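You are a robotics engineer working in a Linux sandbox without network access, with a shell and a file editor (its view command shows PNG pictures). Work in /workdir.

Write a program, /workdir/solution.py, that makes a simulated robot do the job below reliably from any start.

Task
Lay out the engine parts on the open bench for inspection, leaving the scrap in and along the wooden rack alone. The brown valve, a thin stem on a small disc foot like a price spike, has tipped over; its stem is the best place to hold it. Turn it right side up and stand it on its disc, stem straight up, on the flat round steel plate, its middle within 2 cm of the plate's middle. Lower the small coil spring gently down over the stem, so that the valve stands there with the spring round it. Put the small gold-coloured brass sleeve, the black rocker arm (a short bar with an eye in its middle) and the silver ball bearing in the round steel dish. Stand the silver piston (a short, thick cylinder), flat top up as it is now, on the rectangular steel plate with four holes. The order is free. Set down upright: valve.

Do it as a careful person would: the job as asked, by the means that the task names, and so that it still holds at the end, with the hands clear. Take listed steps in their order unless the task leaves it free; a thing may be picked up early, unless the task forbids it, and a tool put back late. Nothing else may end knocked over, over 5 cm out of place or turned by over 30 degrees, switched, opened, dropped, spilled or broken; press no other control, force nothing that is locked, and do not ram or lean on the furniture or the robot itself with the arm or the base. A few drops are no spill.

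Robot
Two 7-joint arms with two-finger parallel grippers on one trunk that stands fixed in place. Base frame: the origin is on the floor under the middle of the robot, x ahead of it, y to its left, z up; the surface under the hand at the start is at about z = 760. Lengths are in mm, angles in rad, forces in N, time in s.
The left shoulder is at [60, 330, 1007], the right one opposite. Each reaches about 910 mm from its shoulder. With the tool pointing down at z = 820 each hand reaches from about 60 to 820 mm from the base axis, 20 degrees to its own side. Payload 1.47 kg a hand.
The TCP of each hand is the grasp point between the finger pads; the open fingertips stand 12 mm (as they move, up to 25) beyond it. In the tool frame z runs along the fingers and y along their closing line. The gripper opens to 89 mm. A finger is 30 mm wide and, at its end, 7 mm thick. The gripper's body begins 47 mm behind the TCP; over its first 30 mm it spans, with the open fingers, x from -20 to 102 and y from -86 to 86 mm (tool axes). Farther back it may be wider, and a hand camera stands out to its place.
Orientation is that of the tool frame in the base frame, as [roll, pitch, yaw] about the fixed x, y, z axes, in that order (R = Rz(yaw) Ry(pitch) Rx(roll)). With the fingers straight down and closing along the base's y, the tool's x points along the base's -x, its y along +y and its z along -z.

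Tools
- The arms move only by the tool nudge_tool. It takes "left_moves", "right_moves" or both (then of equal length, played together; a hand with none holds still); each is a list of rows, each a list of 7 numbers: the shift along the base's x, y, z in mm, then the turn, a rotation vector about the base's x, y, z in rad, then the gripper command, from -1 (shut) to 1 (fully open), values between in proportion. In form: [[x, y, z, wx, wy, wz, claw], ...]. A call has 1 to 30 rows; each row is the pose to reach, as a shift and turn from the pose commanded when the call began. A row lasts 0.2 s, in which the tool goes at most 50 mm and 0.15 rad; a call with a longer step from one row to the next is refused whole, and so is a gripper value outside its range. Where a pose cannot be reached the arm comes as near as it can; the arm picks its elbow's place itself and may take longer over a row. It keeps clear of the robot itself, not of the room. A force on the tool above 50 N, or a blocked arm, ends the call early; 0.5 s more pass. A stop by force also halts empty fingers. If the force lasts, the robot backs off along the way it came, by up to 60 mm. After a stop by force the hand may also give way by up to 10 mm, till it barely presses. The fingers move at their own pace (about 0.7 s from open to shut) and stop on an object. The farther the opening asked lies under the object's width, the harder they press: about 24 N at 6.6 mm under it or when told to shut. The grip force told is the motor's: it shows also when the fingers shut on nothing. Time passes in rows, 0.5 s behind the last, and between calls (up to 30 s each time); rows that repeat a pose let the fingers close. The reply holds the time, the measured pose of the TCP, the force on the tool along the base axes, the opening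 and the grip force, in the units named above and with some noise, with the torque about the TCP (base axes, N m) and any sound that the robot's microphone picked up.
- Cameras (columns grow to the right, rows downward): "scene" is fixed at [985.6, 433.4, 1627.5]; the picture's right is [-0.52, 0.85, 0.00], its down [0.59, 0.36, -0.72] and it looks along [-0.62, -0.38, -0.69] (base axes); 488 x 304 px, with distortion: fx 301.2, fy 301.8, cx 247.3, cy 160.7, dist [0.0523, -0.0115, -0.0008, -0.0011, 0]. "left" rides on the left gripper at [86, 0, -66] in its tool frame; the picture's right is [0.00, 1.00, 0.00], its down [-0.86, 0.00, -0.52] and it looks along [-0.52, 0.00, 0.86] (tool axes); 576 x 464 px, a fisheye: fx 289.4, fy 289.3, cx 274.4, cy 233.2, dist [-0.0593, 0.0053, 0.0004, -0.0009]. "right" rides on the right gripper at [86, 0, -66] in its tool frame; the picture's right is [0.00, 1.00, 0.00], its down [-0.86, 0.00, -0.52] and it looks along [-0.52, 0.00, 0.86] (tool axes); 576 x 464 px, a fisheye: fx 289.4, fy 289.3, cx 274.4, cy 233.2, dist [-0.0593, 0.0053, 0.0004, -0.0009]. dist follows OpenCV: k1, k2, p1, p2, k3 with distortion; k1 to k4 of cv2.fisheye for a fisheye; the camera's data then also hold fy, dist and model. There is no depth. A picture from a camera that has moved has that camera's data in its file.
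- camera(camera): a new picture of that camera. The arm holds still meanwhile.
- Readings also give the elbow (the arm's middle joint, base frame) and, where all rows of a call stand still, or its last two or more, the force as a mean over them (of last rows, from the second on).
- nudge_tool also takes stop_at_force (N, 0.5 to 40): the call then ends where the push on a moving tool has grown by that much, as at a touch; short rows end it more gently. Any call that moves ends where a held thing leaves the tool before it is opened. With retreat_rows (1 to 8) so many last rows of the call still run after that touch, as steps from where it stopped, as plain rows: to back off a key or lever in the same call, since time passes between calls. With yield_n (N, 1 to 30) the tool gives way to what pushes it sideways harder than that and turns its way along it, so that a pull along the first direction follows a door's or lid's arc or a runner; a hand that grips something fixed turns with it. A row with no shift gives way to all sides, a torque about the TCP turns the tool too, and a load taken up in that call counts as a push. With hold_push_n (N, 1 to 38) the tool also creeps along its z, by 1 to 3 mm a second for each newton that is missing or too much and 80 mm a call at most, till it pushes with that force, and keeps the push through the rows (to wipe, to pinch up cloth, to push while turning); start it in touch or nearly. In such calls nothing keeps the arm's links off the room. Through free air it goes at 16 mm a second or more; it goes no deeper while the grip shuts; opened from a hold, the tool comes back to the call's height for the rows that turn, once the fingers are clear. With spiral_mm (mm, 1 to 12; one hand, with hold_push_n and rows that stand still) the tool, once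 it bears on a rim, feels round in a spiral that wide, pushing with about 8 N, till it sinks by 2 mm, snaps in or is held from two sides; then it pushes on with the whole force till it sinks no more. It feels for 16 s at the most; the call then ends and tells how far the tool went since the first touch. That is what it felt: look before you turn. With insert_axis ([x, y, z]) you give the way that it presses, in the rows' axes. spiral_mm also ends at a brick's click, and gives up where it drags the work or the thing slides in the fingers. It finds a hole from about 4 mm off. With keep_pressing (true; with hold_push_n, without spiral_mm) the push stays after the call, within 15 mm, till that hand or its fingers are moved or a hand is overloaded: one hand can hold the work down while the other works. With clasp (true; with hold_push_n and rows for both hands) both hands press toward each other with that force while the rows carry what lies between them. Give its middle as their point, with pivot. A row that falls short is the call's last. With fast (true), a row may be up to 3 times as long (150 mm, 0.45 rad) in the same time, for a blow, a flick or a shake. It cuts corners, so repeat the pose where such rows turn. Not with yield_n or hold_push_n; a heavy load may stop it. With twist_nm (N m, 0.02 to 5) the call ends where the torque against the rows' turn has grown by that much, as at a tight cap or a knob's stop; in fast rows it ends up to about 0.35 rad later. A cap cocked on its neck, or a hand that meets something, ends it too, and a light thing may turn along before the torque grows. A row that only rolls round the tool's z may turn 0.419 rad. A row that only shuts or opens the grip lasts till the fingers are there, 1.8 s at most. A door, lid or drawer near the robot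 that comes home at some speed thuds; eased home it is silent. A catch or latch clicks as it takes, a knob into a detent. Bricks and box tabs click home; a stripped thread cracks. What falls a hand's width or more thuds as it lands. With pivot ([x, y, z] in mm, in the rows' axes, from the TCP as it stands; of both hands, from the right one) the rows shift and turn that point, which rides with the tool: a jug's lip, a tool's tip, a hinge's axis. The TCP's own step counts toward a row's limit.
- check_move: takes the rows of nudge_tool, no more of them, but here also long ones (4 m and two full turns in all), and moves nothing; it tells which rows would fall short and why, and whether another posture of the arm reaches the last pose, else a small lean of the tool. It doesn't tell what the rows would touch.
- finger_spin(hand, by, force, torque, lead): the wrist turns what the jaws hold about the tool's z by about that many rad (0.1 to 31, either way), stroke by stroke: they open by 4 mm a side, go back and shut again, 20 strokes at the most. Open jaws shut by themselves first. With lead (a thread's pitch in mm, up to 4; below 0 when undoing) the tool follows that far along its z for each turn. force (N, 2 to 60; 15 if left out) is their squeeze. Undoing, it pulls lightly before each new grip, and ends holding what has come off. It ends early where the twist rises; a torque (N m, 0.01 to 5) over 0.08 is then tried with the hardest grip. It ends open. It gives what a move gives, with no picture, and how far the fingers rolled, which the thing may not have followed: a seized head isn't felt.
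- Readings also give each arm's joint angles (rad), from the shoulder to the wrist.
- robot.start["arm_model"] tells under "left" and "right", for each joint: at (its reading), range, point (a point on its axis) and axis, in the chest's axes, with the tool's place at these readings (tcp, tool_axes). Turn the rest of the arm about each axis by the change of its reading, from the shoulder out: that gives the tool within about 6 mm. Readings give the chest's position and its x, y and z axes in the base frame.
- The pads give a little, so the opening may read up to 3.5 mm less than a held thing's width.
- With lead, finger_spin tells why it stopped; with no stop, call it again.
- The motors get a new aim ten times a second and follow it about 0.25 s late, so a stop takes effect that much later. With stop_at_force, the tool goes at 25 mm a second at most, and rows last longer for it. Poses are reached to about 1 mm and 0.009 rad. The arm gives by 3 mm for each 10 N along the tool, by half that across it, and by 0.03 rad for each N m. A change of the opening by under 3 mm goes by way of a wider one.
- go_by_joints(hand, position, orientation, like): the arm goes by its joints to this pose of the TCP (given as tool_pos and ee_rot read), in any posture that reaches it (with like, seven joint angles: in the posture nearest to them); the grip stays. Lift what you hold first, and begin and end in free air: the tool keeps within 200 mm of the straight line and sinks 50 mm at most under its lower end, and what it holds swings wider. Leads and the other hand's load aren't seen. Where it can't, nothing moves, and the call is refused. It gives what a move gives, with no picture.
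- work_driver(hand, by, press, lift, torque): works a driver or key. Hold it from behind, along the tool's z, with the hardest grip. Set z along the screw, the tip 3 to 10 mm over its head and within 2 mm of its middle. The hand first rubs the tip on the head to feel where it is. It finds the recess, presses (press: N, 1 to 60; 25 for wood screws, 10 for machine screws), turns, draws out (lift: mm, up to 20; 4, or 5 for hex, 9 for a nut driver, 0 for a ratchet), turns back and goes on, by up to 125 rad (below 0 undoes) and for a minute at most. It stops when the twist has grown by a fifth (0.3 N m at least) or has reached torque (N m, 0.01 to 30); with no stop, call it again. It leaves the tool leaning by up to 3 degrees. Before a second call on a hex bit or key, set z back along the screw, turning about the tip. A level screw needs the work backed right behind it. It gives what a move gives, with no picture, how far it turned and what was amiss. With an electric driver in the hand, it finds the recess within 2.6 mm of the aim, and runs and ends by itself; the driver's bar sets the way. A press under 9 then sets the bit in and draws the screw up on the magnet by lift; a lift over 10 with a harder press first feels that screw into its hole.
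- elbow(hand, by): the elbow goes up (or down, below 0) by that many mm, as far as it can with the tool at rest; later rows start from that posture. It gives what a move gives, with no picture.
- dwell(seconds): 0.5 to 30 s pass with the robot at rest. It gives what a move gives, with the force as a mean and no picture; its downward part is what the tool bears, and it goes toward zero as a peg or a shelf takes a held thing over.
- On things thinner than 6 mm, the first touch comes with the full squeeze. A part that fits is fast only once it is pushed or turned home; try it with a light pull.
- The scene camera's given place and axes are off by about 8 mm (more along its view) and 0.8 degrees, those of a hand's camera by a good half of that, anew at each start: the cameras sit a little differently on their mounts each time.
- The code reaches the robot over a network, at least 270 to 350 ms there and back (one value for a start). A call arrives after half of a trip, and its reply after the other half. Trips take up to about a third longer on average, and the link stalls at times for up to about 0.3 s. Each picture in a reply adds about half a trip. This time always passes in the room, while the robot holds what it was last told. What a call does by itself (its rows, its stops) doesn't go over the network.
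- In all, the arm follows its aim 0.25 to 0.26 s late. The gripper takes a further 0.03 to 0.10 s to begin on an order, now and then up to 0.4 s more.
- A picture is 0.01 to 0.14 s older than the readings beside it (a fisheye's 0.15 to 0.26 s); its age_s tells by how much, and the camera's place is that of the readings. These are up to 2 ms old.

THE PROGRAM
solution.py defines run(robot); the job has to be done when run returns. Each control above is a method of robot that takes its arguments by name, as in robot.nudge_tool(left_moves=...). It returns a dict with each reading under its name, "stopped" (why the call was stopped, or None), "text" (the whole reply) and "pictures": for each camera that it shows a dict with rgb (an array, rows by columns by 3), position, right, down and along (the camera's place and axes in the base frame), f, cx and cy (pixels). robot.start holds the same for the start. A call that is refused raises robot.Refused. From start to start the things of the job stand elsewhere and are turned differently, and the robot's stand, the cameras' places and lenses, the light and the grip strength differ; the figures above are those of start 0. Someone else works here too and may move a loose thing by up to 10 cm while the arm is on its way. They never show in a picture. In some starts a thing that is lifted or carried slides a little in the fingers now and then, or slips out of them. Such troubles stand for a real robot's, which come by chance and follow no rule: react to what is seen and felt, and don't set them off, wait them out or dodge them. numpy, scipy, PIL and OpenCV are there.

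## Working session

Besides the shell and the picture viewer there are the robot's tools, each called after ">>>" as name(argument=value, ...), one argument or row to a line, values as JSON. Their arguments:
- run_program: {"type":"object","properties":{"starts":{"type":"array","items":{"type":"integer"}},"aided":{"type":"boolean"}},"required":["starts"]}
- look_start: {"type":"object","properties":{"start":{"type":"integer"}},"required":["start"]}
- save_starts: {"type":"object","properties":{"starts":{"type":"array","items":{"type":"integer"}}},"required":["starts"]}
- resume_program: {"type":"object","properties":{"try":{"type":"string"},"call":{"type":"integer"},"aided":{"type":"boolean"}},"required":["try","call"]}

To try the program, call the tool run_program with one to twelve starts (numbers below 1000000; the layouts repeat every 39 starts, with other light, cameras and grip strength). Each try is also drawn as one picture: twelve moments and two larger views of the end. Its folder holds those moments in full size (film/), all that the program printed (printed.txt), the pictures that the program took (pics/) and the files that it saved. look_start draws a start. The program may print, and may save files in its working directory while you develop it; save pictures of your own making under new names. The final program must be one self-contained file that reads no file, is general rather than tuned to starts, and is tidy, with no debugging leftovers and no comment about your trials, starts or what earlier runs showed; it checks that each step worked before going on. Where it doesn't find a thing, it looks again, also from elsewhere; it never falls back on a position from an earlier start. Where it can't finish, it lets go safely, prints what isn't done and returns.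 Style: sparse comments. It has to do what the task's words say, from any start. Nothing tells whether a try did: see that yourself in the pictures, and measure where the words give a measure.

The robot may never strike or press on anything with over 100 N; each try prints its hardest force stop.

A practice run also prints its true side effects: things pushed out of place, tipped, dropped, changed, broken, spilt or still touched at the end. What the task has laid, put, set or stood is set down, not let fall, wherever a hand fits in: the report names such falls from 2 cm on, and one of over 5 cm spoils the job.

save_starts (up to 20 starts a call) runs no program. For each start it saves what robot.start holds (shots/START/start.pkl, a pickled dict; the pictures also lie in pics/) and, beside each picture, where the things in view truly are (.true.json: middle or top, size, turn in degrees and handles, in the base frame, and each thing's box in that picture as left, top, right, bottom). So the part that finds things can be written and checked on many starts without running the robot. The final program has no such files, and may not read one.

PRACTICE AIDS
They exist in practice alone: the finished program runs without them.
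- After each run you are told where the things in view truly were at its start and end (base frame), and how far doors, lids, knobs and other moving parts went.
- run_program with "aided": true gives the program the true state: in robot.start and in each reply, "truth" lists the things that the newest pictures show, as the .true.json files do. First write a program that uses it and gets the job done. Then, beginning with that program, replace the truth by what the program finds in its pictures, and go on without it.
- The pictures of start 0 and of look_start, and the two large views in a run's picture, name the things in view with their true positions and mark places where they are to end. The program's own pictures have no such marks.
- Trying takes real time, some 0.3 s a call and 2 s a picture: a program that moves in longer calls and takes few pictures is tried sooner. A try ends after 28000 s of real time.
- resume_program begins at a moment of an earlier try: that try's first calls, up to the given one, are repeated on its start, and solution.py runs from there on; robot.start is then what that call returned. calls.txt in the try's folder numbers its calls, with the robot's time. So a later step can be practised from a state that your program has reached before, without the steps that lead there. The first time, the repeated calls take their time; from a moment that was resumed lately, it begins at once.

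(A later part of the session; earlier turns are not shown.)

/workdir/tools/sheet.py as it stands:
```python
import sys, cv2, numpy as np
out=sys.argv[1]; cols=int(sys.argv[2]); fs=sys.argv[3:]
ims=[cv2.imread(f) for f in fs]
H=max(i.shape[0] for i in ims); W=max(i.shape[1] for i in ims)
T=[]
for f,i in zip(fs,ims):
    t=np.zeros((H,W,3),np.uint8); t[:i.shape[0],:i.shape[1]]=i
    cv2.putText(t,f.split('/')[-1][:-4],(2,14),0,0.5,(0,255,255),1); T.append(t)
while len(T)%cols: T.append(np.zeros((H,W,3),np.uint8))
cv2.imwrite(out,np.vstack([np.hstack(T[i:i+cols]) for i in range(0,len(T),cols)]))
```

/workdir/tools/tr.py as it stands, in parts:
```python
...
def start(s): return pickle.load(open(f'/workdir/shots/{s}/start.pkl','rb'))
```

>>> run_program(
  starts=[0],
  aided=true,
)

```text
start 0: the program ran to its end; ended at 89 s after 63 calls; force stops 0; side effects: none; picture: runs/004_start0/film.png
truly, at the start (base frame, mm): burnt valve middle [407.0, -20.0, 795.0], turned -90.0 degrees; thrust plate middle [318.0, 129.0, 763.0], turned 82.0 degrees; valve spring middle [437.0, -3.0, 778.0], turned -43.0 degrees; brass bush middle [395.0, 105.0, 770.0], turned 103.0 degrees; steel parts dish middle [388.0, 292.0, 773.0], turned 72.0 degrees; rocker arm middle [300.0, 411.0, 771.0], turned -44.0 degrees; piston middle [591.0, 147.0, 782.0], turned -111.0 degrees; sump plate middle [683.0, 184.0, 764.0], turned 93.0 degrees; ball bearing middle [498.0, -341.0, 766.0], turned 83.0 degrees
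truly, at the end (base frame, mm): burnt valve middle [407.0, -20.0, 795.0], turned -90.0 degrees; thrust plate middle [318.0, 129.0, 763.0], turned 82.0 degrees; valve spring middle [437.0, -3.0, 778.0], turned -43.0 degrees; brass bush middle [395.0, 105.0, 770.0], turned 103.0 degrees; steel parts dish middle [388.0, 292.0, 773.0], turned 72.0 degrees; rocker arm middle [300.0, 411.0, 771.0], turned -44.0 degrees; piston middle [591.0, 147.0, 782.0], turned -111.0 degrees; sump plate middle [683.0, 184.0, 764.0], turned 93.0 degrees; ball bearing middle [498.0, -341.0, 766.0], turned 83.0 degrees; drive sprocket middle [570.0, -20.0, 764.0], turned -90.0 degrees; grease tin middle [740.0, -260.0, 780.0], turned -90.0 degrees; dowel sleeve middle [768.0, 143.0, 764.0], turned -42.0 degrees; club hammer middle [777.0, -36.0, 778.0], turned -132.0 degrees; short black screwdriver middle [669.0, 464.0, 771.0], turned 21.0 degrees; flange bolt middle [819.0, 128.0, 764.0], turned 82.0 degrees
truly, parts that move: top drawer slides from 0 (shut) to 340 (open) mm: 0 at the start, 0 to 0 on the way, 0 at the end; middle drawer slides from 0 (shut) to 340 (open) mm: 0 at the start, 0 to 0 on the way, 0 at the end
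e force on the tool changed by as much as was asked; the commanded pose now lies on the row's line, as far along as the tool got
    44.2 [379.9, -199.7, 783.8] [3.14, 0.002, 3.142] [-0.1, -0.1, 0.1]
go right err [-0.1  0.5 -0.4] [ 0.002 -0.002  0.   ] stopped None t 45.3 pics [] real 1.1
go right err [0.2 0.5 0.6] [-0.004  0.005 -0.   ] stopped None t 46.3 pics [] real 1.5
-0.3 30.7 [380.6, -199.5, 785.0] [-0.2, -0.4, 0.6] stopped in row 10 (right hand): the force on the tool changed by as much as was asked; the commanded pose now lies on the row's line, as far along as the tool got
    52.1 [380.5, -199.5, 785.0] [-3.138, -0.005, -3.142] [0.4, -0.5, -0.1]
go right err [-0.8 -0.3 -0.3] [ 0.002 -0.002  0.001] stopped None t 53.1 pics [] real 1.1
go right err [0.2 0.6 0.4] [ 0.002 -0.002  0.001] stopped None t 54.6 pics [] real 1.4
-0.6 17.9 [381.1, -200.1, 785.3] [-0.7, -0.9, -0.2] stopped in row 10 (right hand): the force on the tool changed by as much as was asked; the commanded pose now lies on the row's line, as far along as the tool got
    60.5 [380.6, -200.3, 785.3] [3.14, 0.002, -3.141] [0.9, 0.2, -0.1]
go right err [1.1 0.2 0.4] [-0.002 -0.     0.   ] stopped None t 61.6 pics [] real 1.1
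go right err [-0.8 -0.7  0. ] [-0.002  0.003 -0.001] stopped None t 63.1 pics [] real 1.9
-0.85 5.9 [379.1, -200.1, 785.0] [0.2, -0.7, -1.3] stopped in row 9 (right hand): the force on the tool changed by as much as was asked; the commanded pose now lies on the row's line, as far along as the tool got
    68.7 [379.3, -200.0, 785.2] [-3.14, -0.003, 3.141] [-0.9, 0.1, -0.3]
go right err [ 0.  -0.2 -0.2] [-0.002  0.002 -0.001] stopped None t 69.7 pics [] real 1.1
go right err [ 0.3 -0.4 -0.2] [ 0.004 -0.005 -0.001] stopped None t 71.3 pics [] real 1.5
-1 0.0 [380.1, -200.2, 784.4] [0.5, -0.1, -0.3] stopped in row 10 (right hand): the force on the tool changed by as much as was asked; the commanded pose now lies on the row's line, as far along as the tool got
    77.1 [380.1, -200.3, 784.4] [3.138, 0.004, 3.141] [-0.2, 0.2, 0.0]
go right err [-0.3 -0.3 -0.9] [-0.002  0.004 -0.001] stopped None t 78.1 pics [] real 1.3
go right err [ 0.1 -0.3  1. ] [-0.002  0.    -0.002] stopped None t 80.0 pics [] real 2.4
go left err [ 2.  -0.7 -0.7] [-0.001  0.003  0.001] stopped None t 82.6 pics [] real 2.9
go right err [-0.5 -0.1 -0.4] [-0.004  0.002  0.001] stopped None t 86.4 pics [] real 3.5
go right err [0.  0.2 1. ] [-0.     0.002  0.003] stopped None t 88.5 pics [] real 1.6
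```

```bash
cd /workdir; grep -v '^go ' runs/004_start0/printed.txt | cut -c1-900; python3 tools/sheet.py view/s.png 3 $(ls runs/004_start0/pics/*.png | tail -11 | sed -n '1p;4p;6p;9,11p')
```

```text
5.8 [381.3, -198.3, 900.4] [3.141, 0.0, -3.142] [-0.6, 0.4, -0.2]
7.2 [381.3, -198.3, 900.4] [3.141, 0.0, -3.142] [-0.6, -0.2, -0.5]
8.6 [381.3, -198.3, 900.4] [3.141, 0.0, -3.142] [-0.1, 0.4, 0.6]
t: 8.6
left_tool_pos: [299.7, 399.9, 1098.8]
left_ee_rot: [3.141, 0.0, -3.141]
left_wrist_force: [-0.4, -0.9, 0.5]
left_mean force: [-0.09, -0.26, -0.03]
left_ft_torque: [0.01, 0.02, 0.0]
left_opening: 88.9
left_grip_force: 0.0
left_joint angles: [0.794, -1.019, -0.541, 2.257, -0.469, 1.806, -2.77]
left_elbow: [-80.3, 510.2, 1200.8]
right_tool_pos: [381.3, -198.3, 900.4]
right_ee_rot: [3.141, 0.0, -3.142]
right_wrist_force: [-0.1, 0.4, 0.6]
right_mean force: [-0.17, -0.12, -0.13]
right_ft_torque: [-0.01, -0.02, -0.04]
right_opening: 88.5
right_grip_force: 0.0
right_joint angles: [0.513, -0.328, -0.122, 2.574, -0.051, 0.894, -2.712]
right_elbow: [25.1, -361.0, 1299.8]
chest position: [-0.2, 0.0, 1006.9]
chest axes: [[1.0, 0.0, 0.0], [0.0, 1.0, 0.0], [0.0, 0.0, 1.0]]
{'stopped': None, 'text': 'right hand would fall short: row 1 (row 1: the arm is stretched; short by 218.0 mm and 0.0 rad; no clear posture reaches the last pose from here)', 'right hand would fall short': 'row 1 (row 1: the arm is stretched; short by 218.0 mm and 0.0 rad; no clear posture reaches the last pose from here)', 'truth': [{'name': 'burnt valve', 'centre': [407.0, -20.0, 795.0], 'size': [25.0, 24.0, 70.0], 'yaw': -90.0, 'tilt': 0, 'foot_top_z': [760.0, 830.0]}, {'name': 'thrust plate', 'centre': [318.0, 129.0, 763.0], 'size': [80.0, 78.0, 6.0], 'yaw': 82.0, 'tilt': 0, 'foot_top_z': [760.0, 766.0]}, {'name':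 'valve spring', 'centre': [437.0, -3.0, 778.0], 'size': [23.0, 23.0, 36.0], 'yaw': -43.0, 'tilt': 0, 'foot_top_z': [760.0, 796.0]}, {'name': 'brass bush', 'centre': [395.0, 105.0, 770.0], 'size': [22.0, 22.0, 20.0], 'yaw': 103.0, 'tilt': 0, 'foot_top_z': [760.0, 780.0]}, {'
{'stopped': None, 'text': 'right hand would fall short: row 2 (row 2: joint 7 at its end (1 is at the shoulder); short by 0.0 mm and 0.349 rad; another posture of the arm reaches the last pose)', 'right hand would fall short': 'row 2 (row 2: joint 7 at its end (1 is at the shoulder); short by 0.0 mm and 0.349 rad; another posture of the arm reaches the last pose)', 'truth': [{'name': 'burnt valve', 'centre': [407.0, -20.0, 795.0], 'size': [25.0, 24.0, 70.0], 'yaw': -90.0, 'tilt': 0, 'foot_top_z': [760.0, 830.0]}, {'name': 'thrust plate', 'centre': [318.0, 129.0, 763.0], 'size': [80.0, 78.0, 6.0], 'yaw': 82.0, 'tilt': 0, 'foot_top_z': [760.0, 766.0]}, {'name': 'valve spring', 'centre': [437.0, -3.0, 778.0], 'size': [23.0, 23.0, 36.0], 'yaw': -43.0, 'tilt': 0, 'foot_top_z': [760.0, 796.0]}, {'name': 'brass bush', 'centre': [395.0, 105.0, 770.0], 'size': [22.0, 22.0, 20.0], 'yaw': 103.0, 't
{'stopped': None, 'text': 'every row is in reach', 'every row is in reach': '', 'truth': [{'name': 'burnt valve', 'centre': [407.0, -20.0, 795.0], 'size': [25.0, 24.0, 70.0], 'yaw': -90.0, 'tilt': 0, 'foot_top_z': [760.0, 830.0]}, {'name': 'thrust plate', 'centre': [318.0, 129.0, 763.0], 'size': [80.0, 78.0, 6.0], 'yaw': 82.0, 'tilt': 0, 'foot_top_z': [760.0, 766.0]}, {'name': 'valve spring', 'centre': [437.0, -3.0, 778.0], 'size': [23.0, 23.0, 36.0], 'yaw': -43.0, 'tilt': 0, 'foot_top_z': [760.0, 796.0]}, {'name': 'brass bush', 'centre': [395.0, 105.0, 770.0], 'size': [22.0, 22.0, 20.0], 'yaw': 103.0, 'tilt': 0, 'foot_top_z':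 [760.0, 780.0]}, {'name': 'steel parts dish', 'centre': [388.0, 292.0, 773.0], 'size': [124.0, 121.0, 26.0], 'yaw': 72.0, 'tilt': 0, 'foot_top_z': [760.0, 786.0]}, {'name': 'rocker arm', 'centre': [300.0, 411.0, 771.0], 'size': [60.0, 22.0, 22.0], 'yaw': -44.0, 'ti
1 88.5 [378.3, -201.4, 772.3] [0.5, 0.6, 0.7] stopped in row 16 (right hand): the force on the tool changed by as much as was asked; the commanded pose now lies on the row's line, as far along as the tool got
    18.1 [378.3, -201.5, 772.3] [3.141, 0.0, -3.142] [0.2, 0.2, 0.8]
t: 16.8
left_tool_pos: [299.7, 400.0, 1098.8]
left_ee_rot: [3.141, 0.0, -3.141]
left_wrist_force: [0.0, 0.0, 1.0]
left_ft_torque: [0.0, -0.01, -0.01]
left_opening: 88.9
left_grip_force: 0.0
left_joint angles: [0.794, -1.019, -0.543, 2.257, -0.469, 1.806, -2.77]
left_elbow: [-80.3, 510.2, 1200.8]
right_tool_pos: [378.3, -201.4, 772.3]
right_ee_rot: [3.141, 0.0, -3.142]
right_wrist_force: [0.5, 0.6, 0.7]
right_ft_torque: [-0.02, 0.0, -0.03]
right_opening: 88.5
right_grip_force: 0.3
right_joint angles: [0.524, 0.012, -0.138, 2.707, 0.003, 0.424, -2.759]
right_elbow: [112.1, -307.7, 1299.6]
right joints allow a turn about the tool's z of: [5.76, -0.175]
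chest position: [-0.2, 0.0, 1006.9]
chest axes: [[1.0, 0.0, 0.0], [0.0, 1.0, 0.0], [0.0, 0.0, 1.0]]
stopped in row 16 (right hand): the force on the tool changed by as much as was asked; the commanded pose now lies on the row's line, as far along as the tool got
0.6 70.7 [379.0, -199.7, 778.7] [0.3, -0.4, 1.6] stopped in row 12 (right hand): the force on the tool changed by as much as was asked; the commanded pose now lies on the row's line, as far along as the tool got
    27.0 [379.0, -199.7, 778.7] [3.141, 0.0, -3.142] [-0.2, -0.4, 0.7]
0.3 57.9 [381.2, -201.0, 781.7] [-0.2, -0.2, 1.7] stopped in row 12 (right hand): the force on the tool changed by as much as was asked; the commanded pose now lies on the row's line, as far along as the tool got
    35.7 [381.3, -200.9, 781.7] [-3.139, -0.007, 3.142] [0.3, -0.1, 0.6]
0 44.8 [380.8, -199.2, 783.6] [0.1, -0.5, 0.6] stopped in row 10 (right hand): the force on the tool changed by as much as was asked; the commanded pose now lies on the row's line, as far along as the tool got
    44.2 [379.9, -199.7, 783.8] [3.14, 0.002, 3.142] [-0.1, -0.1, 0.1]
-0.3 30.7 [380.6, -199.5, 785.0] [-0.2, -0.4, 0.6] stopped in row 10 (right hand): the force on the tool changed by as much as was asked; the commanded pose now lies on the row's line, as far along as the tool got
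    52.1 [380.5, -199.5, 785.0] [-3.138, -0.005, -3.142] [0.4, -0.5, -0.1]
-0.6 17.9 [381.1, -200.1, 785.3] [-0.7, -0.9, -0.2] stopped in row 10 (right hand): the force on the tool changed by as much as was asked; the commanded pose now lies on the row's line, as far along as the tool got
    60.5 [380.6, -200.3, 785.3] [3.14, 0.002, -3.141] [0.9, 0.2, -0.1]
-0.85 5.9 [379.1, -200.1, 785.0] [0.2, -0.7, -1.3] stopped in row 9 (right hand): the force on the tool changed by as much as was asked; the commanded pose now lies on the row's line, as far along as the tool got
    68.7 [379.3, -200.0, 785.2] [-3.14, -0.003, 3.141] [-0.9, 0.1, -0.3]
-1 0.0 [380.1, -200.2, 784.4] [0.5, -0.1, -0.3] stopped in row 10 (right hand): the force on the tool changed by as much as was asked; the commanded pose now lies on the row's line, as far along as the tool got
    77.1 [380.1, -200.3, 784.4] [3.138, 0.004, 3.141] [-0.2, 0.2, 0.0]
```

View /workdir/view/s.png

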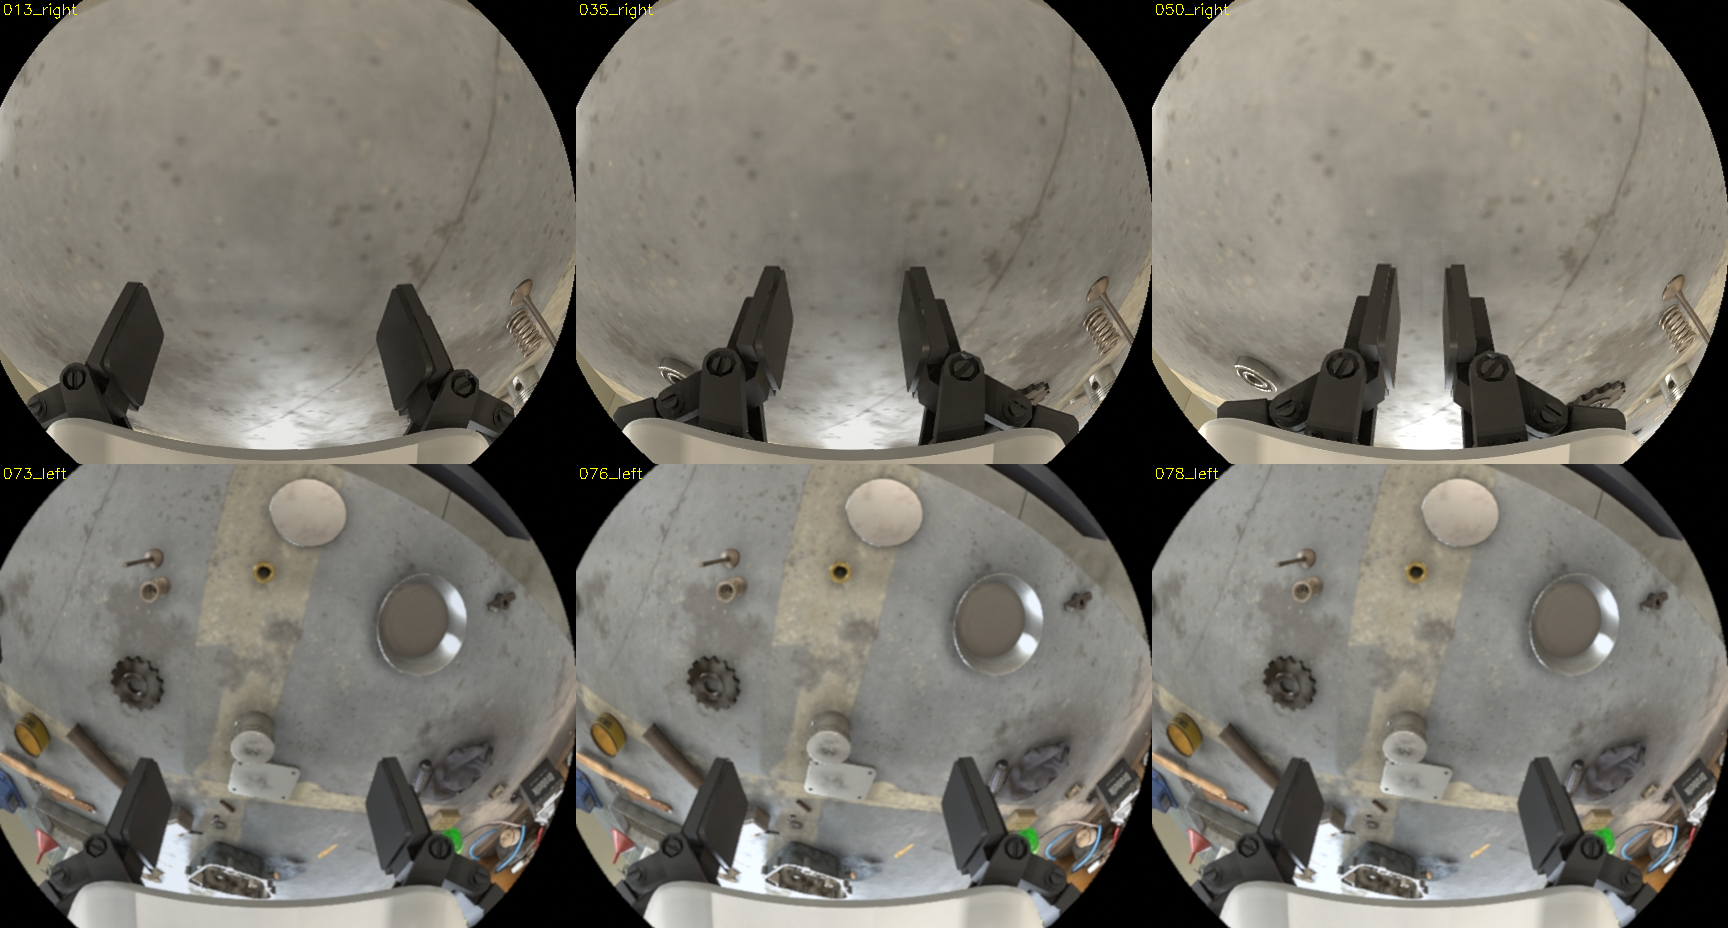

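```bash
cd /workdir; cat > tools/base.py <<'E'
import numpy as np, pickle, time
from scipy.spatial.transform import Rotation as Rot
DOWN=np.diag([-1.0,1.0,-1.0])
SH={'left':np.array([60,330.]),'right':np.array([60,-330.])}
SG={'left':1,'right':-1}
def tool_rot(yaw,tilt): return Rot.from_euler('ZY',[yaw,tilt]).as_matrix()@DOWN
class B:
    def __init__(s,robot):
        s.r=robot; s.last=robot.start; s.claw={'left':1.0,'right':1.0}; s.log=[('start',robot.start)]
        s.ang={h:np.zeros(2) for h in SH}
    def pose(s,h):
        return np.array(s.last[h+'_tool_pos'],float), Rot.from_euler('xyz',s.last[h+'_ee_rot']).as_matrix()
    def rec(s,tag,rep):
        s.last=rep; s.log.append((tag,rep)); return rep
    def go(s,goals,step=45,tag='go',hold=1,**kw):
        n=1
        for h,g in goals.items():
            p0,R0=s.pose(h)
            n=max(n,np.ceil(np.linalg.norm(np.array(g[:3])-p0)/step),np.ceil(np.linalg.norm(np.array(g[3:5])-s.ang[h])/0.135))
        n=int(n)
        if n>20:
            s.go({h:(np.r_[s.pose(h)[0],s.ang[h]]+np.array(g[:5]))/2 for h,g in goals.items()},step,tag,0)
            return s.go(goals,step,tag,hold,**kw)
        mv={}
        for h,g in goals.items():
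            p0,R0=s.pose(h); a=np.r_[p0,s.ang[h]]; rows=[]
            if len(g)>5: s.claw[h]=g[5]
            for k in list(range(1,n+1))+[n]*hold:
                q=a+(np.array(g[:5])-a)*k/n
                rows.append([*map(float,q[:3]-p0),*map(float,Rot.from_matrix(tool_rot(*q[3:])@R0.T).as_rotvec()),s.claw[h]])
            mv[h+'_moves']=rows; s.ang[h]=np.array(g[3:5],float)
        rep=s.rec(tag,s.r.nudge_tool(**mv,**kw))
        for h,g in goals.items():
            p1,R1=s.pose(h)
            print(tag,h,np.round(g,2),'err',np.round(p1-g[:3],1),np.round(Rot.from_matrix(R1@tool_rot(*g[3:5]).T).as_rotvec(),3),rep['stopped'],'t',rep['t'],'q7',rep[h+'_joint angles'][6])
        return rep
    def cam(s,c,tag='cam'):
        rep=s.r.camera(camera=c); s.log.append((tag,rep)); return rep
    def save(s):
        pickle.dump(s.log,open('log.pkl','wb'))
E
cat tools/base.py > solution.py; cat >> solution.py <<'E'
SURVEY=[((380,130,1000,0.3,0.2),(380,-360,1000,-0.7,0.3)),
((330,400,990,1.2,0.3),(330,-100,990,-0.6,0.3)),
((500,440,990,2.1,0.4),(480,-40,990,-1.6,0.4)),
((540,170,990,2.4,0.5),(540,-340,990,-2.6,0.5)),
((700,360,990,3.1,0.5),(660,-140,990,-2.9,0.5)),
((740,120,990,2.9,0.5),(380,-300,990,-3.4,0.5))]
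def run(robot):
    b=B(robot)
    T={t['name']:t for t in robot.start['truth']}
    for l,r in SURVEY:
        b.go({'left':l,'right':r})
        b.cam('left','survey'); b.cam('right','survey')
    rng=np.random.default_rng(int(robot.start['left_tool_pos'][0]*10))
    b.go({'left':(300,420,1000,2.5,0)})
    for h,names in (('right',['ball bearing','valve spring','burnt valve','brass bush']),('left',['thrust plate','piston','sump plate','steel parts dish','rocker arm'])):
        for n in names:
            c=np.array(T[n]['centre']); d=c[:2]-SH[h]; az=np.arctan2(d[1],d[0])
            far=np.linalg.norm(d)>690
            yaw=az+SG[h]*(np.pi if far else rng.uniform(1.5,4.2))
            b.go({h:(c[0],c[1],880,yaw,0.45 if far else 0,0.1)},tag=n)
            b.cam(h,n)
        if h=='right':
            for i in range(3): b.go({h:(c[0],c[1],880,yaw,0)},tag='fix')
        b.go({h:(300,420*SG[h],1000,2.5*SG[h],0)})
    b.save()
E
```

```text
(no output)
```

>>> run_program(
  starts=[0,1,6,13,16,23,33,7,18,27,29,35],
  aided=true,
)

```text
start 0: the program ran to its end; ended at 65 s after 42 calls; force stops 0; side effects: none; picture: runs/005_start0/film.png
truly, at the start (base frame, mm): burnt valve middle [407.0, -20.0, 795.0], turned -90.0 degrees; thrust plate middle [318.0, 129.0, 763.0], turned 82.0 degrees; valve spring middle [437.0, -3.0, 778.0], turned -43.0 degrees; brass bush middle [395.0, 105.0, 770.0], turned 103.0 degrees; steel parts dish middle [388.0, 292.0, 773.0], turned 72.0 degrees; rocker arm middle [300.0, 411.0, 771.0], turned -44.0 degrees; piston middle [591.0, 147.0, 782.0], turned -111.0 degrees; sump plate middle [683.0, 184.0, 764.0], turned 93.0 degrees; ball bearing middle [498.0, -341.0, 766.0], turned 83.0 degrees
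truly, at the end (base frame, mm): burnt valve middle [407.0, -20.0, 795.0], turned -90.0 degrees; thrust plate middle [318.0, 129.0, 763.0], turned 82.0 degrees; valve spring middle [437.0, -3.0, 778.0], turned -43.0 degrees; brass bush middle [395.0, 105.0, 770.0], turned 103.0 degrees; steel parts dish middle [388.0, 292.0, 773.0], turned 72.0 degrees; rocker arm middle [300.0, 411.0, 771.0], turned -44.0 degrees; piston middle [591.0, 147.0, 782.0], turned -111.0 degrees; sump plate middle [683.0, 184.0, 764.0], turned 93.0 degrees; ball bearing middle [498.0, -341.0, 766.0], turned 83.0 degrees; dark oily rag middle [586.0, 547.0, 770.0]; short black screwdriver middle [669.0, 464.0, 771.0], turned 21.0 degrees
truly, parts that move: degreaser spray bottle trigger turns from 0 (shut) to 20 (open) degrees: -0 at the start, -0 to -0 on the way, -0 at the end; carton flap turns from 0 (shut) to 150 (open) degrees: -0 at the start, -0 to -0 on the way, -0 at the end
4e+02  9.9e+02 -2.6e+00  5.0e-01] err [-0.8 -1.8 -0.1] [-0.004  0.001  0.007] None t 13.6 q7 -0.948
go left [7.0e+02 3.6e+02 9.9e+02 3.1e+00 5.0e-01] err [0.9 1.9 0.4] [-0.003  0.001  0.004] None t 17.5 q7 -0.305
go right [ 6.6e+02 -1.4e+02  9.9e+02 -2.9e+00  5.0e-01] err [-1.8  1.3 -1.4] [ 0.001 -0.001 -0.005] None t 17.5 q7 0.145
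go left [7.4e+02 1.2e+02 9.9e+02 2.9e+00 5.0e-01] err [ 1.9  0.  -0.3] [ 0.008 -0.001  0.003] None t 21.3 q7 -0.04
go right [ 3.8e+02 -3.0e+02  9.9e+02 -3.4e+00  5.0e-01] err [-0.2  0.8  3.5] [-0.003 -0.    -0.   ] None t 21.3 q7 0.614
go left [ 300.   420.  1000.     2.5    0. ] err [-2.  -1.3 -0.8] [-0.005 -0.001 -0.002] None t 26.4 q7 -0.628
ball bearing right [ 4.98e+02 -3.41e+02  8.80e+02 -3.65e+00  0.00e+00  1.00e-01] err [ 0.5  0.3 -2.2] [-0.002 -0.005  0.001] None t 29.2 q7 0.487
valve spring right [ 4.37e+02 -3.00e+00  8.80e+02 -2.61e+00  0.00e+00  1.00e-01] err [ 1.4 -0.2 -1.5] [-0.001  0.002 -0.002] None t 32.4 q7 0.23
burnt valve right [ 4.07e+02 -2.00e+01  8.80e+02 -1.39e+00  0.00e+00  1.00e-01] err [-2.3 -0.4  1.1] [-0.003  0.     0.002] None t 35.9 q7 -0.983
brass bush right [ 3.95e+02  1.05e+02  8.80e+02 -2.21e+00  0.00e+00  1.00e-01] err [-0.4 -1.1  0.7] [ 0.001  0.004 -0.002] None t 38.8 q7 0.052
fix right [395.   105.   880.    -2.21   0.  ] err [ 0.6  0.7 -0.4] [ 0.001  0.004 -0.   ] None t 40.5 q7 0.052
fix right [395.   105.   880.    -2.21   0.  ] err [-0.4 -0.3 -0.1] [-0.003 -0.01  -0.001] None t 41.8 q7 0.065
fix right [395.   105.   880.    -2.21   0.  ] err [0.7 0.1 0. ] [ 0.001  0.004 -0.   ] None t 43.0 q7 0.052
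go right [ 300.  -420.  1000.    -2.5    0. ] err [ 0.4  1.1 -0.6] [-0.    -0.003 -0.003] None t 46.8 q7 -0.698
thrust plate left [3.18e+02 1.29e+02 8.80e+02 2.79e+00 0.00e+00 1.00e-01] err [-3.5  0.   1.9] [0.    0.002 0.003] None t 49.2 q7 0.262
piston left [5.91e+02 1.47e+02 8.80e+02 3.77e+00 0.00e+00 1.00e-01] err [ 3.3  1.4 -0.4] [ 0.003  0.002 -0.001] None t 53.1 q7 0.958
sump plate left [6.83e+02 1.84e+02 8.80e+02 2.62e+00 0.00e+00 1.00e-01] err [ 0.3 -1.5 -2. ] [-0.002  0.004 -0.001] None t 56.4 q7 -0.23
steel parts dish left [3.88e+02 2.92e+02 8.80e+02 1.80e+00 0.00e+00 1.00e-01] err [1.1 0.7 1.4] [-0.005 -0.003  0.001] None t 59.3 q7 -1.299
rocker arm left [3.00e+02 4.11e+02 8.80e+02 2.90e+00 0.00e+00 1.00e-01] err [-2.6 -1.1 -0.8] [-0.    -0.002 -0.007] None t 62.6 q7 -0.637
go left [ 300.   420.  1000.     2.5    0. ] err [-1.2  1.4  0.2] [0.003 0.007 0.005] None t 64.7 q7 -0.979

start 1: the program ran to its end; ended at 64 s after 42 calls; force stops 0; side effects: none; picture: runs/005_start1/film.png
truly, at the start (base frame, mm): burnt valve middle [407.0, -120.0, 795.0], turned -90.0 degrees; thrust plate middle [350.0, 109.0, 763.0], turned 1.0 degrees; valve spring middle [400.0, -178.0, 778.0], turned 9.0 degrees; brass bush middle [320.0, -122.0, 770.0], turned 162.0 degrees; steel parts dish middle [519.0, 81.0, 773.0], turned -178.0 degrees; rocker arm middle [455.0, 220.0, 771.0], turned -127.0 degrees; piston middle [440.0, -55.0, 782.0], turned -26.0 degrees; sump plate middle [684.0, 132.0, 764.0], turned -110.0 degrees; ball bearing middle [540.0, -410.0, 766.0], turned -5.0 degrees
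truly, at the end (base frame, mm): burnt valve middle [407.0, -120.0, 795.0], turned -90.0 degrees; thrust plate middle [350.0, 109.0, 763.0], turned 1.0 degrees; valve spring middle [400.0, -178.0, 778.0], turned 9.0 degrees; brass bush middle [320.0, -122.0, 770.0], turned 162.0 degrees; steel parts dish middle [519.0, 81.0, 773.0], turned -178.0 degrees; rocker arm middle [455.0, 220.0, 771.0], turned -127.0 degrees; piston middle [440.0, -55.0, 782.0], turned -26.0 degrees; sump plate middle [684.0, 132.0, 764.0], turned -110.0 degrees; ball bearing middle [540.0, -410.0, 766.0], turned -5.0 degrees; dark oily rag middle [586.0, 447.0, 770.0]; short black screwdriver middle [669.0, 364.0, 771.0], turned 21.0 degrees
truly, parts that move: carton flap turns from 0 (shut) to 150 (open) degrees: -0 at the start, -0 to -0 on the way, -0 at the end; degreaser spray bottle trigger turns from 0 (shut) to 20 (open) degrees: -0 at the start, -0 to -0 on the way, -0 at the end
2.6e+00  5.0e-01] err [-0.9 -0.5  1.7] [-0.007  0.003 -0.003] None t 13.0 q7 -0.642
go left [7.0e+02 3.6e+02 9.9e+02 3.1e+00 5.0e-01] err [ 0.3 -1.3  0. ] [-0.003 -0.001  0.005] None t 16.4 q7 -0.323
go right [ 6.6e+02 -1.4e+02  9.9e+02 -2.9e+00  5.0e-01] err [-0.1  0.4 -1.9] [ 0.006 -0.004  0.002] None t 16.4 q7 -0.094
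go left [7.4e+02 1.2e+02 9.9e+02 2.9e+00 5.0e-01] err [-0.2 -0.1  0.2] [-0.     0.001 -0.003] None t 20.0 q7 -0.086
go right [ 3.8e+02 -3.0e+02  9.9e+02 -3.4e+00  5.0e-01] err [ 1.2 -1.  -0.4] [ 0.002  0.008 -0.004] None t 20.0 q7 0.995
go left [ 300.   420.  1000.     2.5    0. ] err [-1.4 -0.8 -2. ] [-0.001 -0.003 -0.002] None t 24.4 q7 -0.578
ball bearing right [ 5.40e+02 -4.10e+02  8.80e+02 -2.31e+00  0.00e+00  1.00e-01] err [ 0.5 -0.1  0.5] [ 0.004 -0.002  0.003] None t 27.2 q7 -0.469
valve spring right [ 4.00e+02 -1.78e+02  8.80e+02 -1.82e+00  0.00e+00  1.00e-01] err [ 0.3  0.7 -0.2] [-0.003 -0.003 -0.006] None t 30.2 q7 -0.347
burnt valve right [ 4.07e+02 -1.20e+02  8.80e+02 -1.87e+00  0.00e+00  1.00e-01] err [-1.  -0.2  1.2] [0.004 0.    0.01 ] None t 32.1 q7 -0.281
brass bush right [ 3.20e+02 -1.22e+02  8.80e+02 -2.53e+00  0.00e+00  1.00e-01] err [0.6 0.  0.5] [-0.006  0.002 -0.004] None t 34.6 q7 0.49
fix right [ 320.   -122.    880.     -2.53    0.  ] err [-0.6  0.2 -0.5] [ 0.005 -0.    -0.002] None t 36.3 q7 0.492
fix right [ 320.   -122.    880.     -2.53    0.  ] err [ 0.  -0.9  0.4] [ 0.005 -0.    -0.002] None t 37.5 q7 0.49
fix right [ 320.   -122.    880.     -2.53    0.  ] err [ 0.3  0.5 -0.8] [-0.004  0.002  0.003] None t 38.8 q7 0.483
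go right [ 300.  -420.  1000.    -2.5    0. ] err [-1.1  1.4  1.1] [ 0.001 -0.002 -0.001] None t 41.5 q7 -0.115
thrust plate left [3.50e+02 1.09e+02 8.80e+02 9.30e-01 0.00e+00 1.00e-01] err [0.7 3.4 1.5] [ 0.002 -0.001  0.001] None t 44.9 q7 -1.424
piston left [ 4.4e+02 -5.5e+01  8.8e+02  7.2e-01  0.0e+00  1.0e-01] err [ 0.2 -2.1 -0.8] [-0.003  0.003  0.   ] None t 47.4 q7 -1.773
sump plate left [6.84e+02 1.32e+02 8.80e+02 3.21e+00 0.00e+00 1.00e-01] err [0.3 1.2 1. ] [0.004 0.    0.003] None t 52.8 q7 0.077
steel parts dish left [5.19e+02 8.10e+01 8.80e+02 1.80e+00 0.00e+00 1.00e-01] err [-0.9 -1.5 -0.5] [ 0.006  0.003 -0.005] None t 56.5 q7 -1.052
rocker arm left [4.55e+02 2.20e+02 8.80e+02 3.47e+00 0.00e+00 1.00e-01] err [ 0.4  1.7 -0.7] [-0.    -0.004  0.003] None t 60.6 q7 0.747
go left [ 300.   420.  1000.     2.5    0. ] err [0.5 1.2 1.8] [-0.001  0.001  0.005] None t 63.7 q7 -0.206

start 6: the program ran to its end; ended at 67 s after 42 calls; force stops 0; side effects: none; picture: runs/005_start6/film.png
truly, at the start (base frame, mm): burnt valve middle [407.0, -70.0, 795.0], turned -90.0 degrees; thrust plate middle [316.0, 48.0, 763.0], turned 84.0 degrees; valve spring middle [339.0, -100.0, 778.0], turned 82.0 degrees; brass bush middle [491.0, -216.0, 770.0], turned 130.0 degrees; steel parts dish middle [431.0, 366.0, 773.0], turned 176.0 degrees; rocker arm middle [367.0, 260.0, 771.0], turned -144.0 degrees; piston middle [740.0, 213.0, 782.0], turned -116.0 degrees; sump plate middle [610.0, 234.0, 764.0], turned 172.0 degrees; ball bearing middle [457.0, -294.0, 766.0], turned 94.0 degrees
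truly, at the end (base frame, mm): burnt valve middle [407.0, -70.0, 795.0], turned -90.0 degrees; thrust plate middle [316.0, 48.0, 763.0], turned 84.0 degrees; valve spring middle [339.0, -100.0, 778.0], turned 82.0 degrees; brass bush middle [491.0, -216.0, 770.0], turned 130.0 degrees; steel parts dish middle [431.0, 366.0, 773.0], turned 176.0 degrees; rocker arm middle [367.0, 260.0, 771.0], turned -144.0 degrees; piston middle [740.0, 213.0, 782.0], turned -116.0 degrees; sump plate middle [610.0, 234.0, 764.0], turned 172.0 degrees; ball bearing middle [457.0, -294.0, 766.0], turned 94.0 degrees; dark oily rag middle [586.0, 497.0, 770.0]; short black screwdriver middle [669.0, 414.0, 771.0], turned 21.0 degrees
truly, parts that move: degreaser spray bottle trigger turns from 0 (shut) to 20 (open) degrees: -0 at the start, -0 to -0 on the way, -0 at the end; carton flap turns from 0 (shut) to 150 (open) degrees: -0 at the start, -0 to -0 on the way, -0 at the end
  5.0e-01] err [-0.8 -0.6 -0.1] [-0.003  0.004  0.002] None t 14.8 q7 -0.918
go left [7.0e+02 3.6e+02 9.9e+02 3.1e+00 5.0e-01] err [ 0.8 -1.1  0. ] [ 0.005 -0.003 -0.002] None t 18.2 q7 -0.328
go right [ 6.6e+02 -1.4e+02  9.9e+02 -2.9e+00  5.0e-01] err [0.6 3.3 1.7] [ 0.004 -0.002  0.001] None t 18.2 q7 0.113
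go left [7.4e+02 1.2e+02 9.9e+02 2.9e+00 5.0e-01] err [-0.4 -0.4  1.8] [-0.     0.004  0.007] None t 21.9 q7 -0.068
go right [ 3.8e+02 -3.0e+02  9.9e+02 -3.4e+00  5.0e-01] err [-1.7 -0.9 -2.4] [-0.001  0.001 -0.002] None t 21.9 q7 0.681
go left [ 300.   420.  1000.     2.5    0. ] err [-1.6  0.4  0. ] [-0.004 -0.006 -0.   ] None t 26.4 q7 -0.579
ball bearing right [ 4.57e+02 -2.94e+02  8.80e+02 -1.67e+00  0.00e+00  1.00e-01] err [ 1.  -1.1  0.5] [-0.003  0.002  0.001] None t 30.2 q7 -1.227
valve spring right [ 3.39e+02 -1.00e+02  8.80e+02 -1.55e+00  0.00e+00  1.00e-01] err [-2.  -0.5 -0.1] [ 0.004 -0.006  0.003] None t 32.9 q7 -0.749
burnt valve right [ 4.07e+02 -7.00e+01  8.80e+02 -1.75e+00  0.00e+00  1.00e-01] err [1.4 2.8 0.3] [-0.003 -0.    -0.001] None t 34.8 q7 -0.745
brass bush right [ 4.91e+02 -2.16e+02  8.80e+02 -3.72e+00  0.00e+00  1.00e-01] err [ 0.5 -1.7  0.3] [ 0.007 -0.005  0.   ] None t 39.3 q7 0.803
fix right [ 491.   -216.    880.     -3.72    0.  ] err [ 0.5 -0.1  0.2] [-0.002  0.004  0.002] None t 41.0 q7 0.806
fix right [ 491.   -216.    880.     -3.72    0.  ] err [-1.  -0.5  0.5] [-0.002 -0.002 -0.003] None t 42.3 q7 0.822
fix right [ 491.   -216.    880.     -3.72    0.  ] err [ 0.2  0.5 -0.4] [-0.002 -0.002 -0.003] None t 43.5 q7 0.819
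go right [ 300.  -420.  1000.    -2.5    0. ] err [-1.4  0.1  0.3] [ 0.     0.003 -0.001] None t 46.5 q7 -0.339
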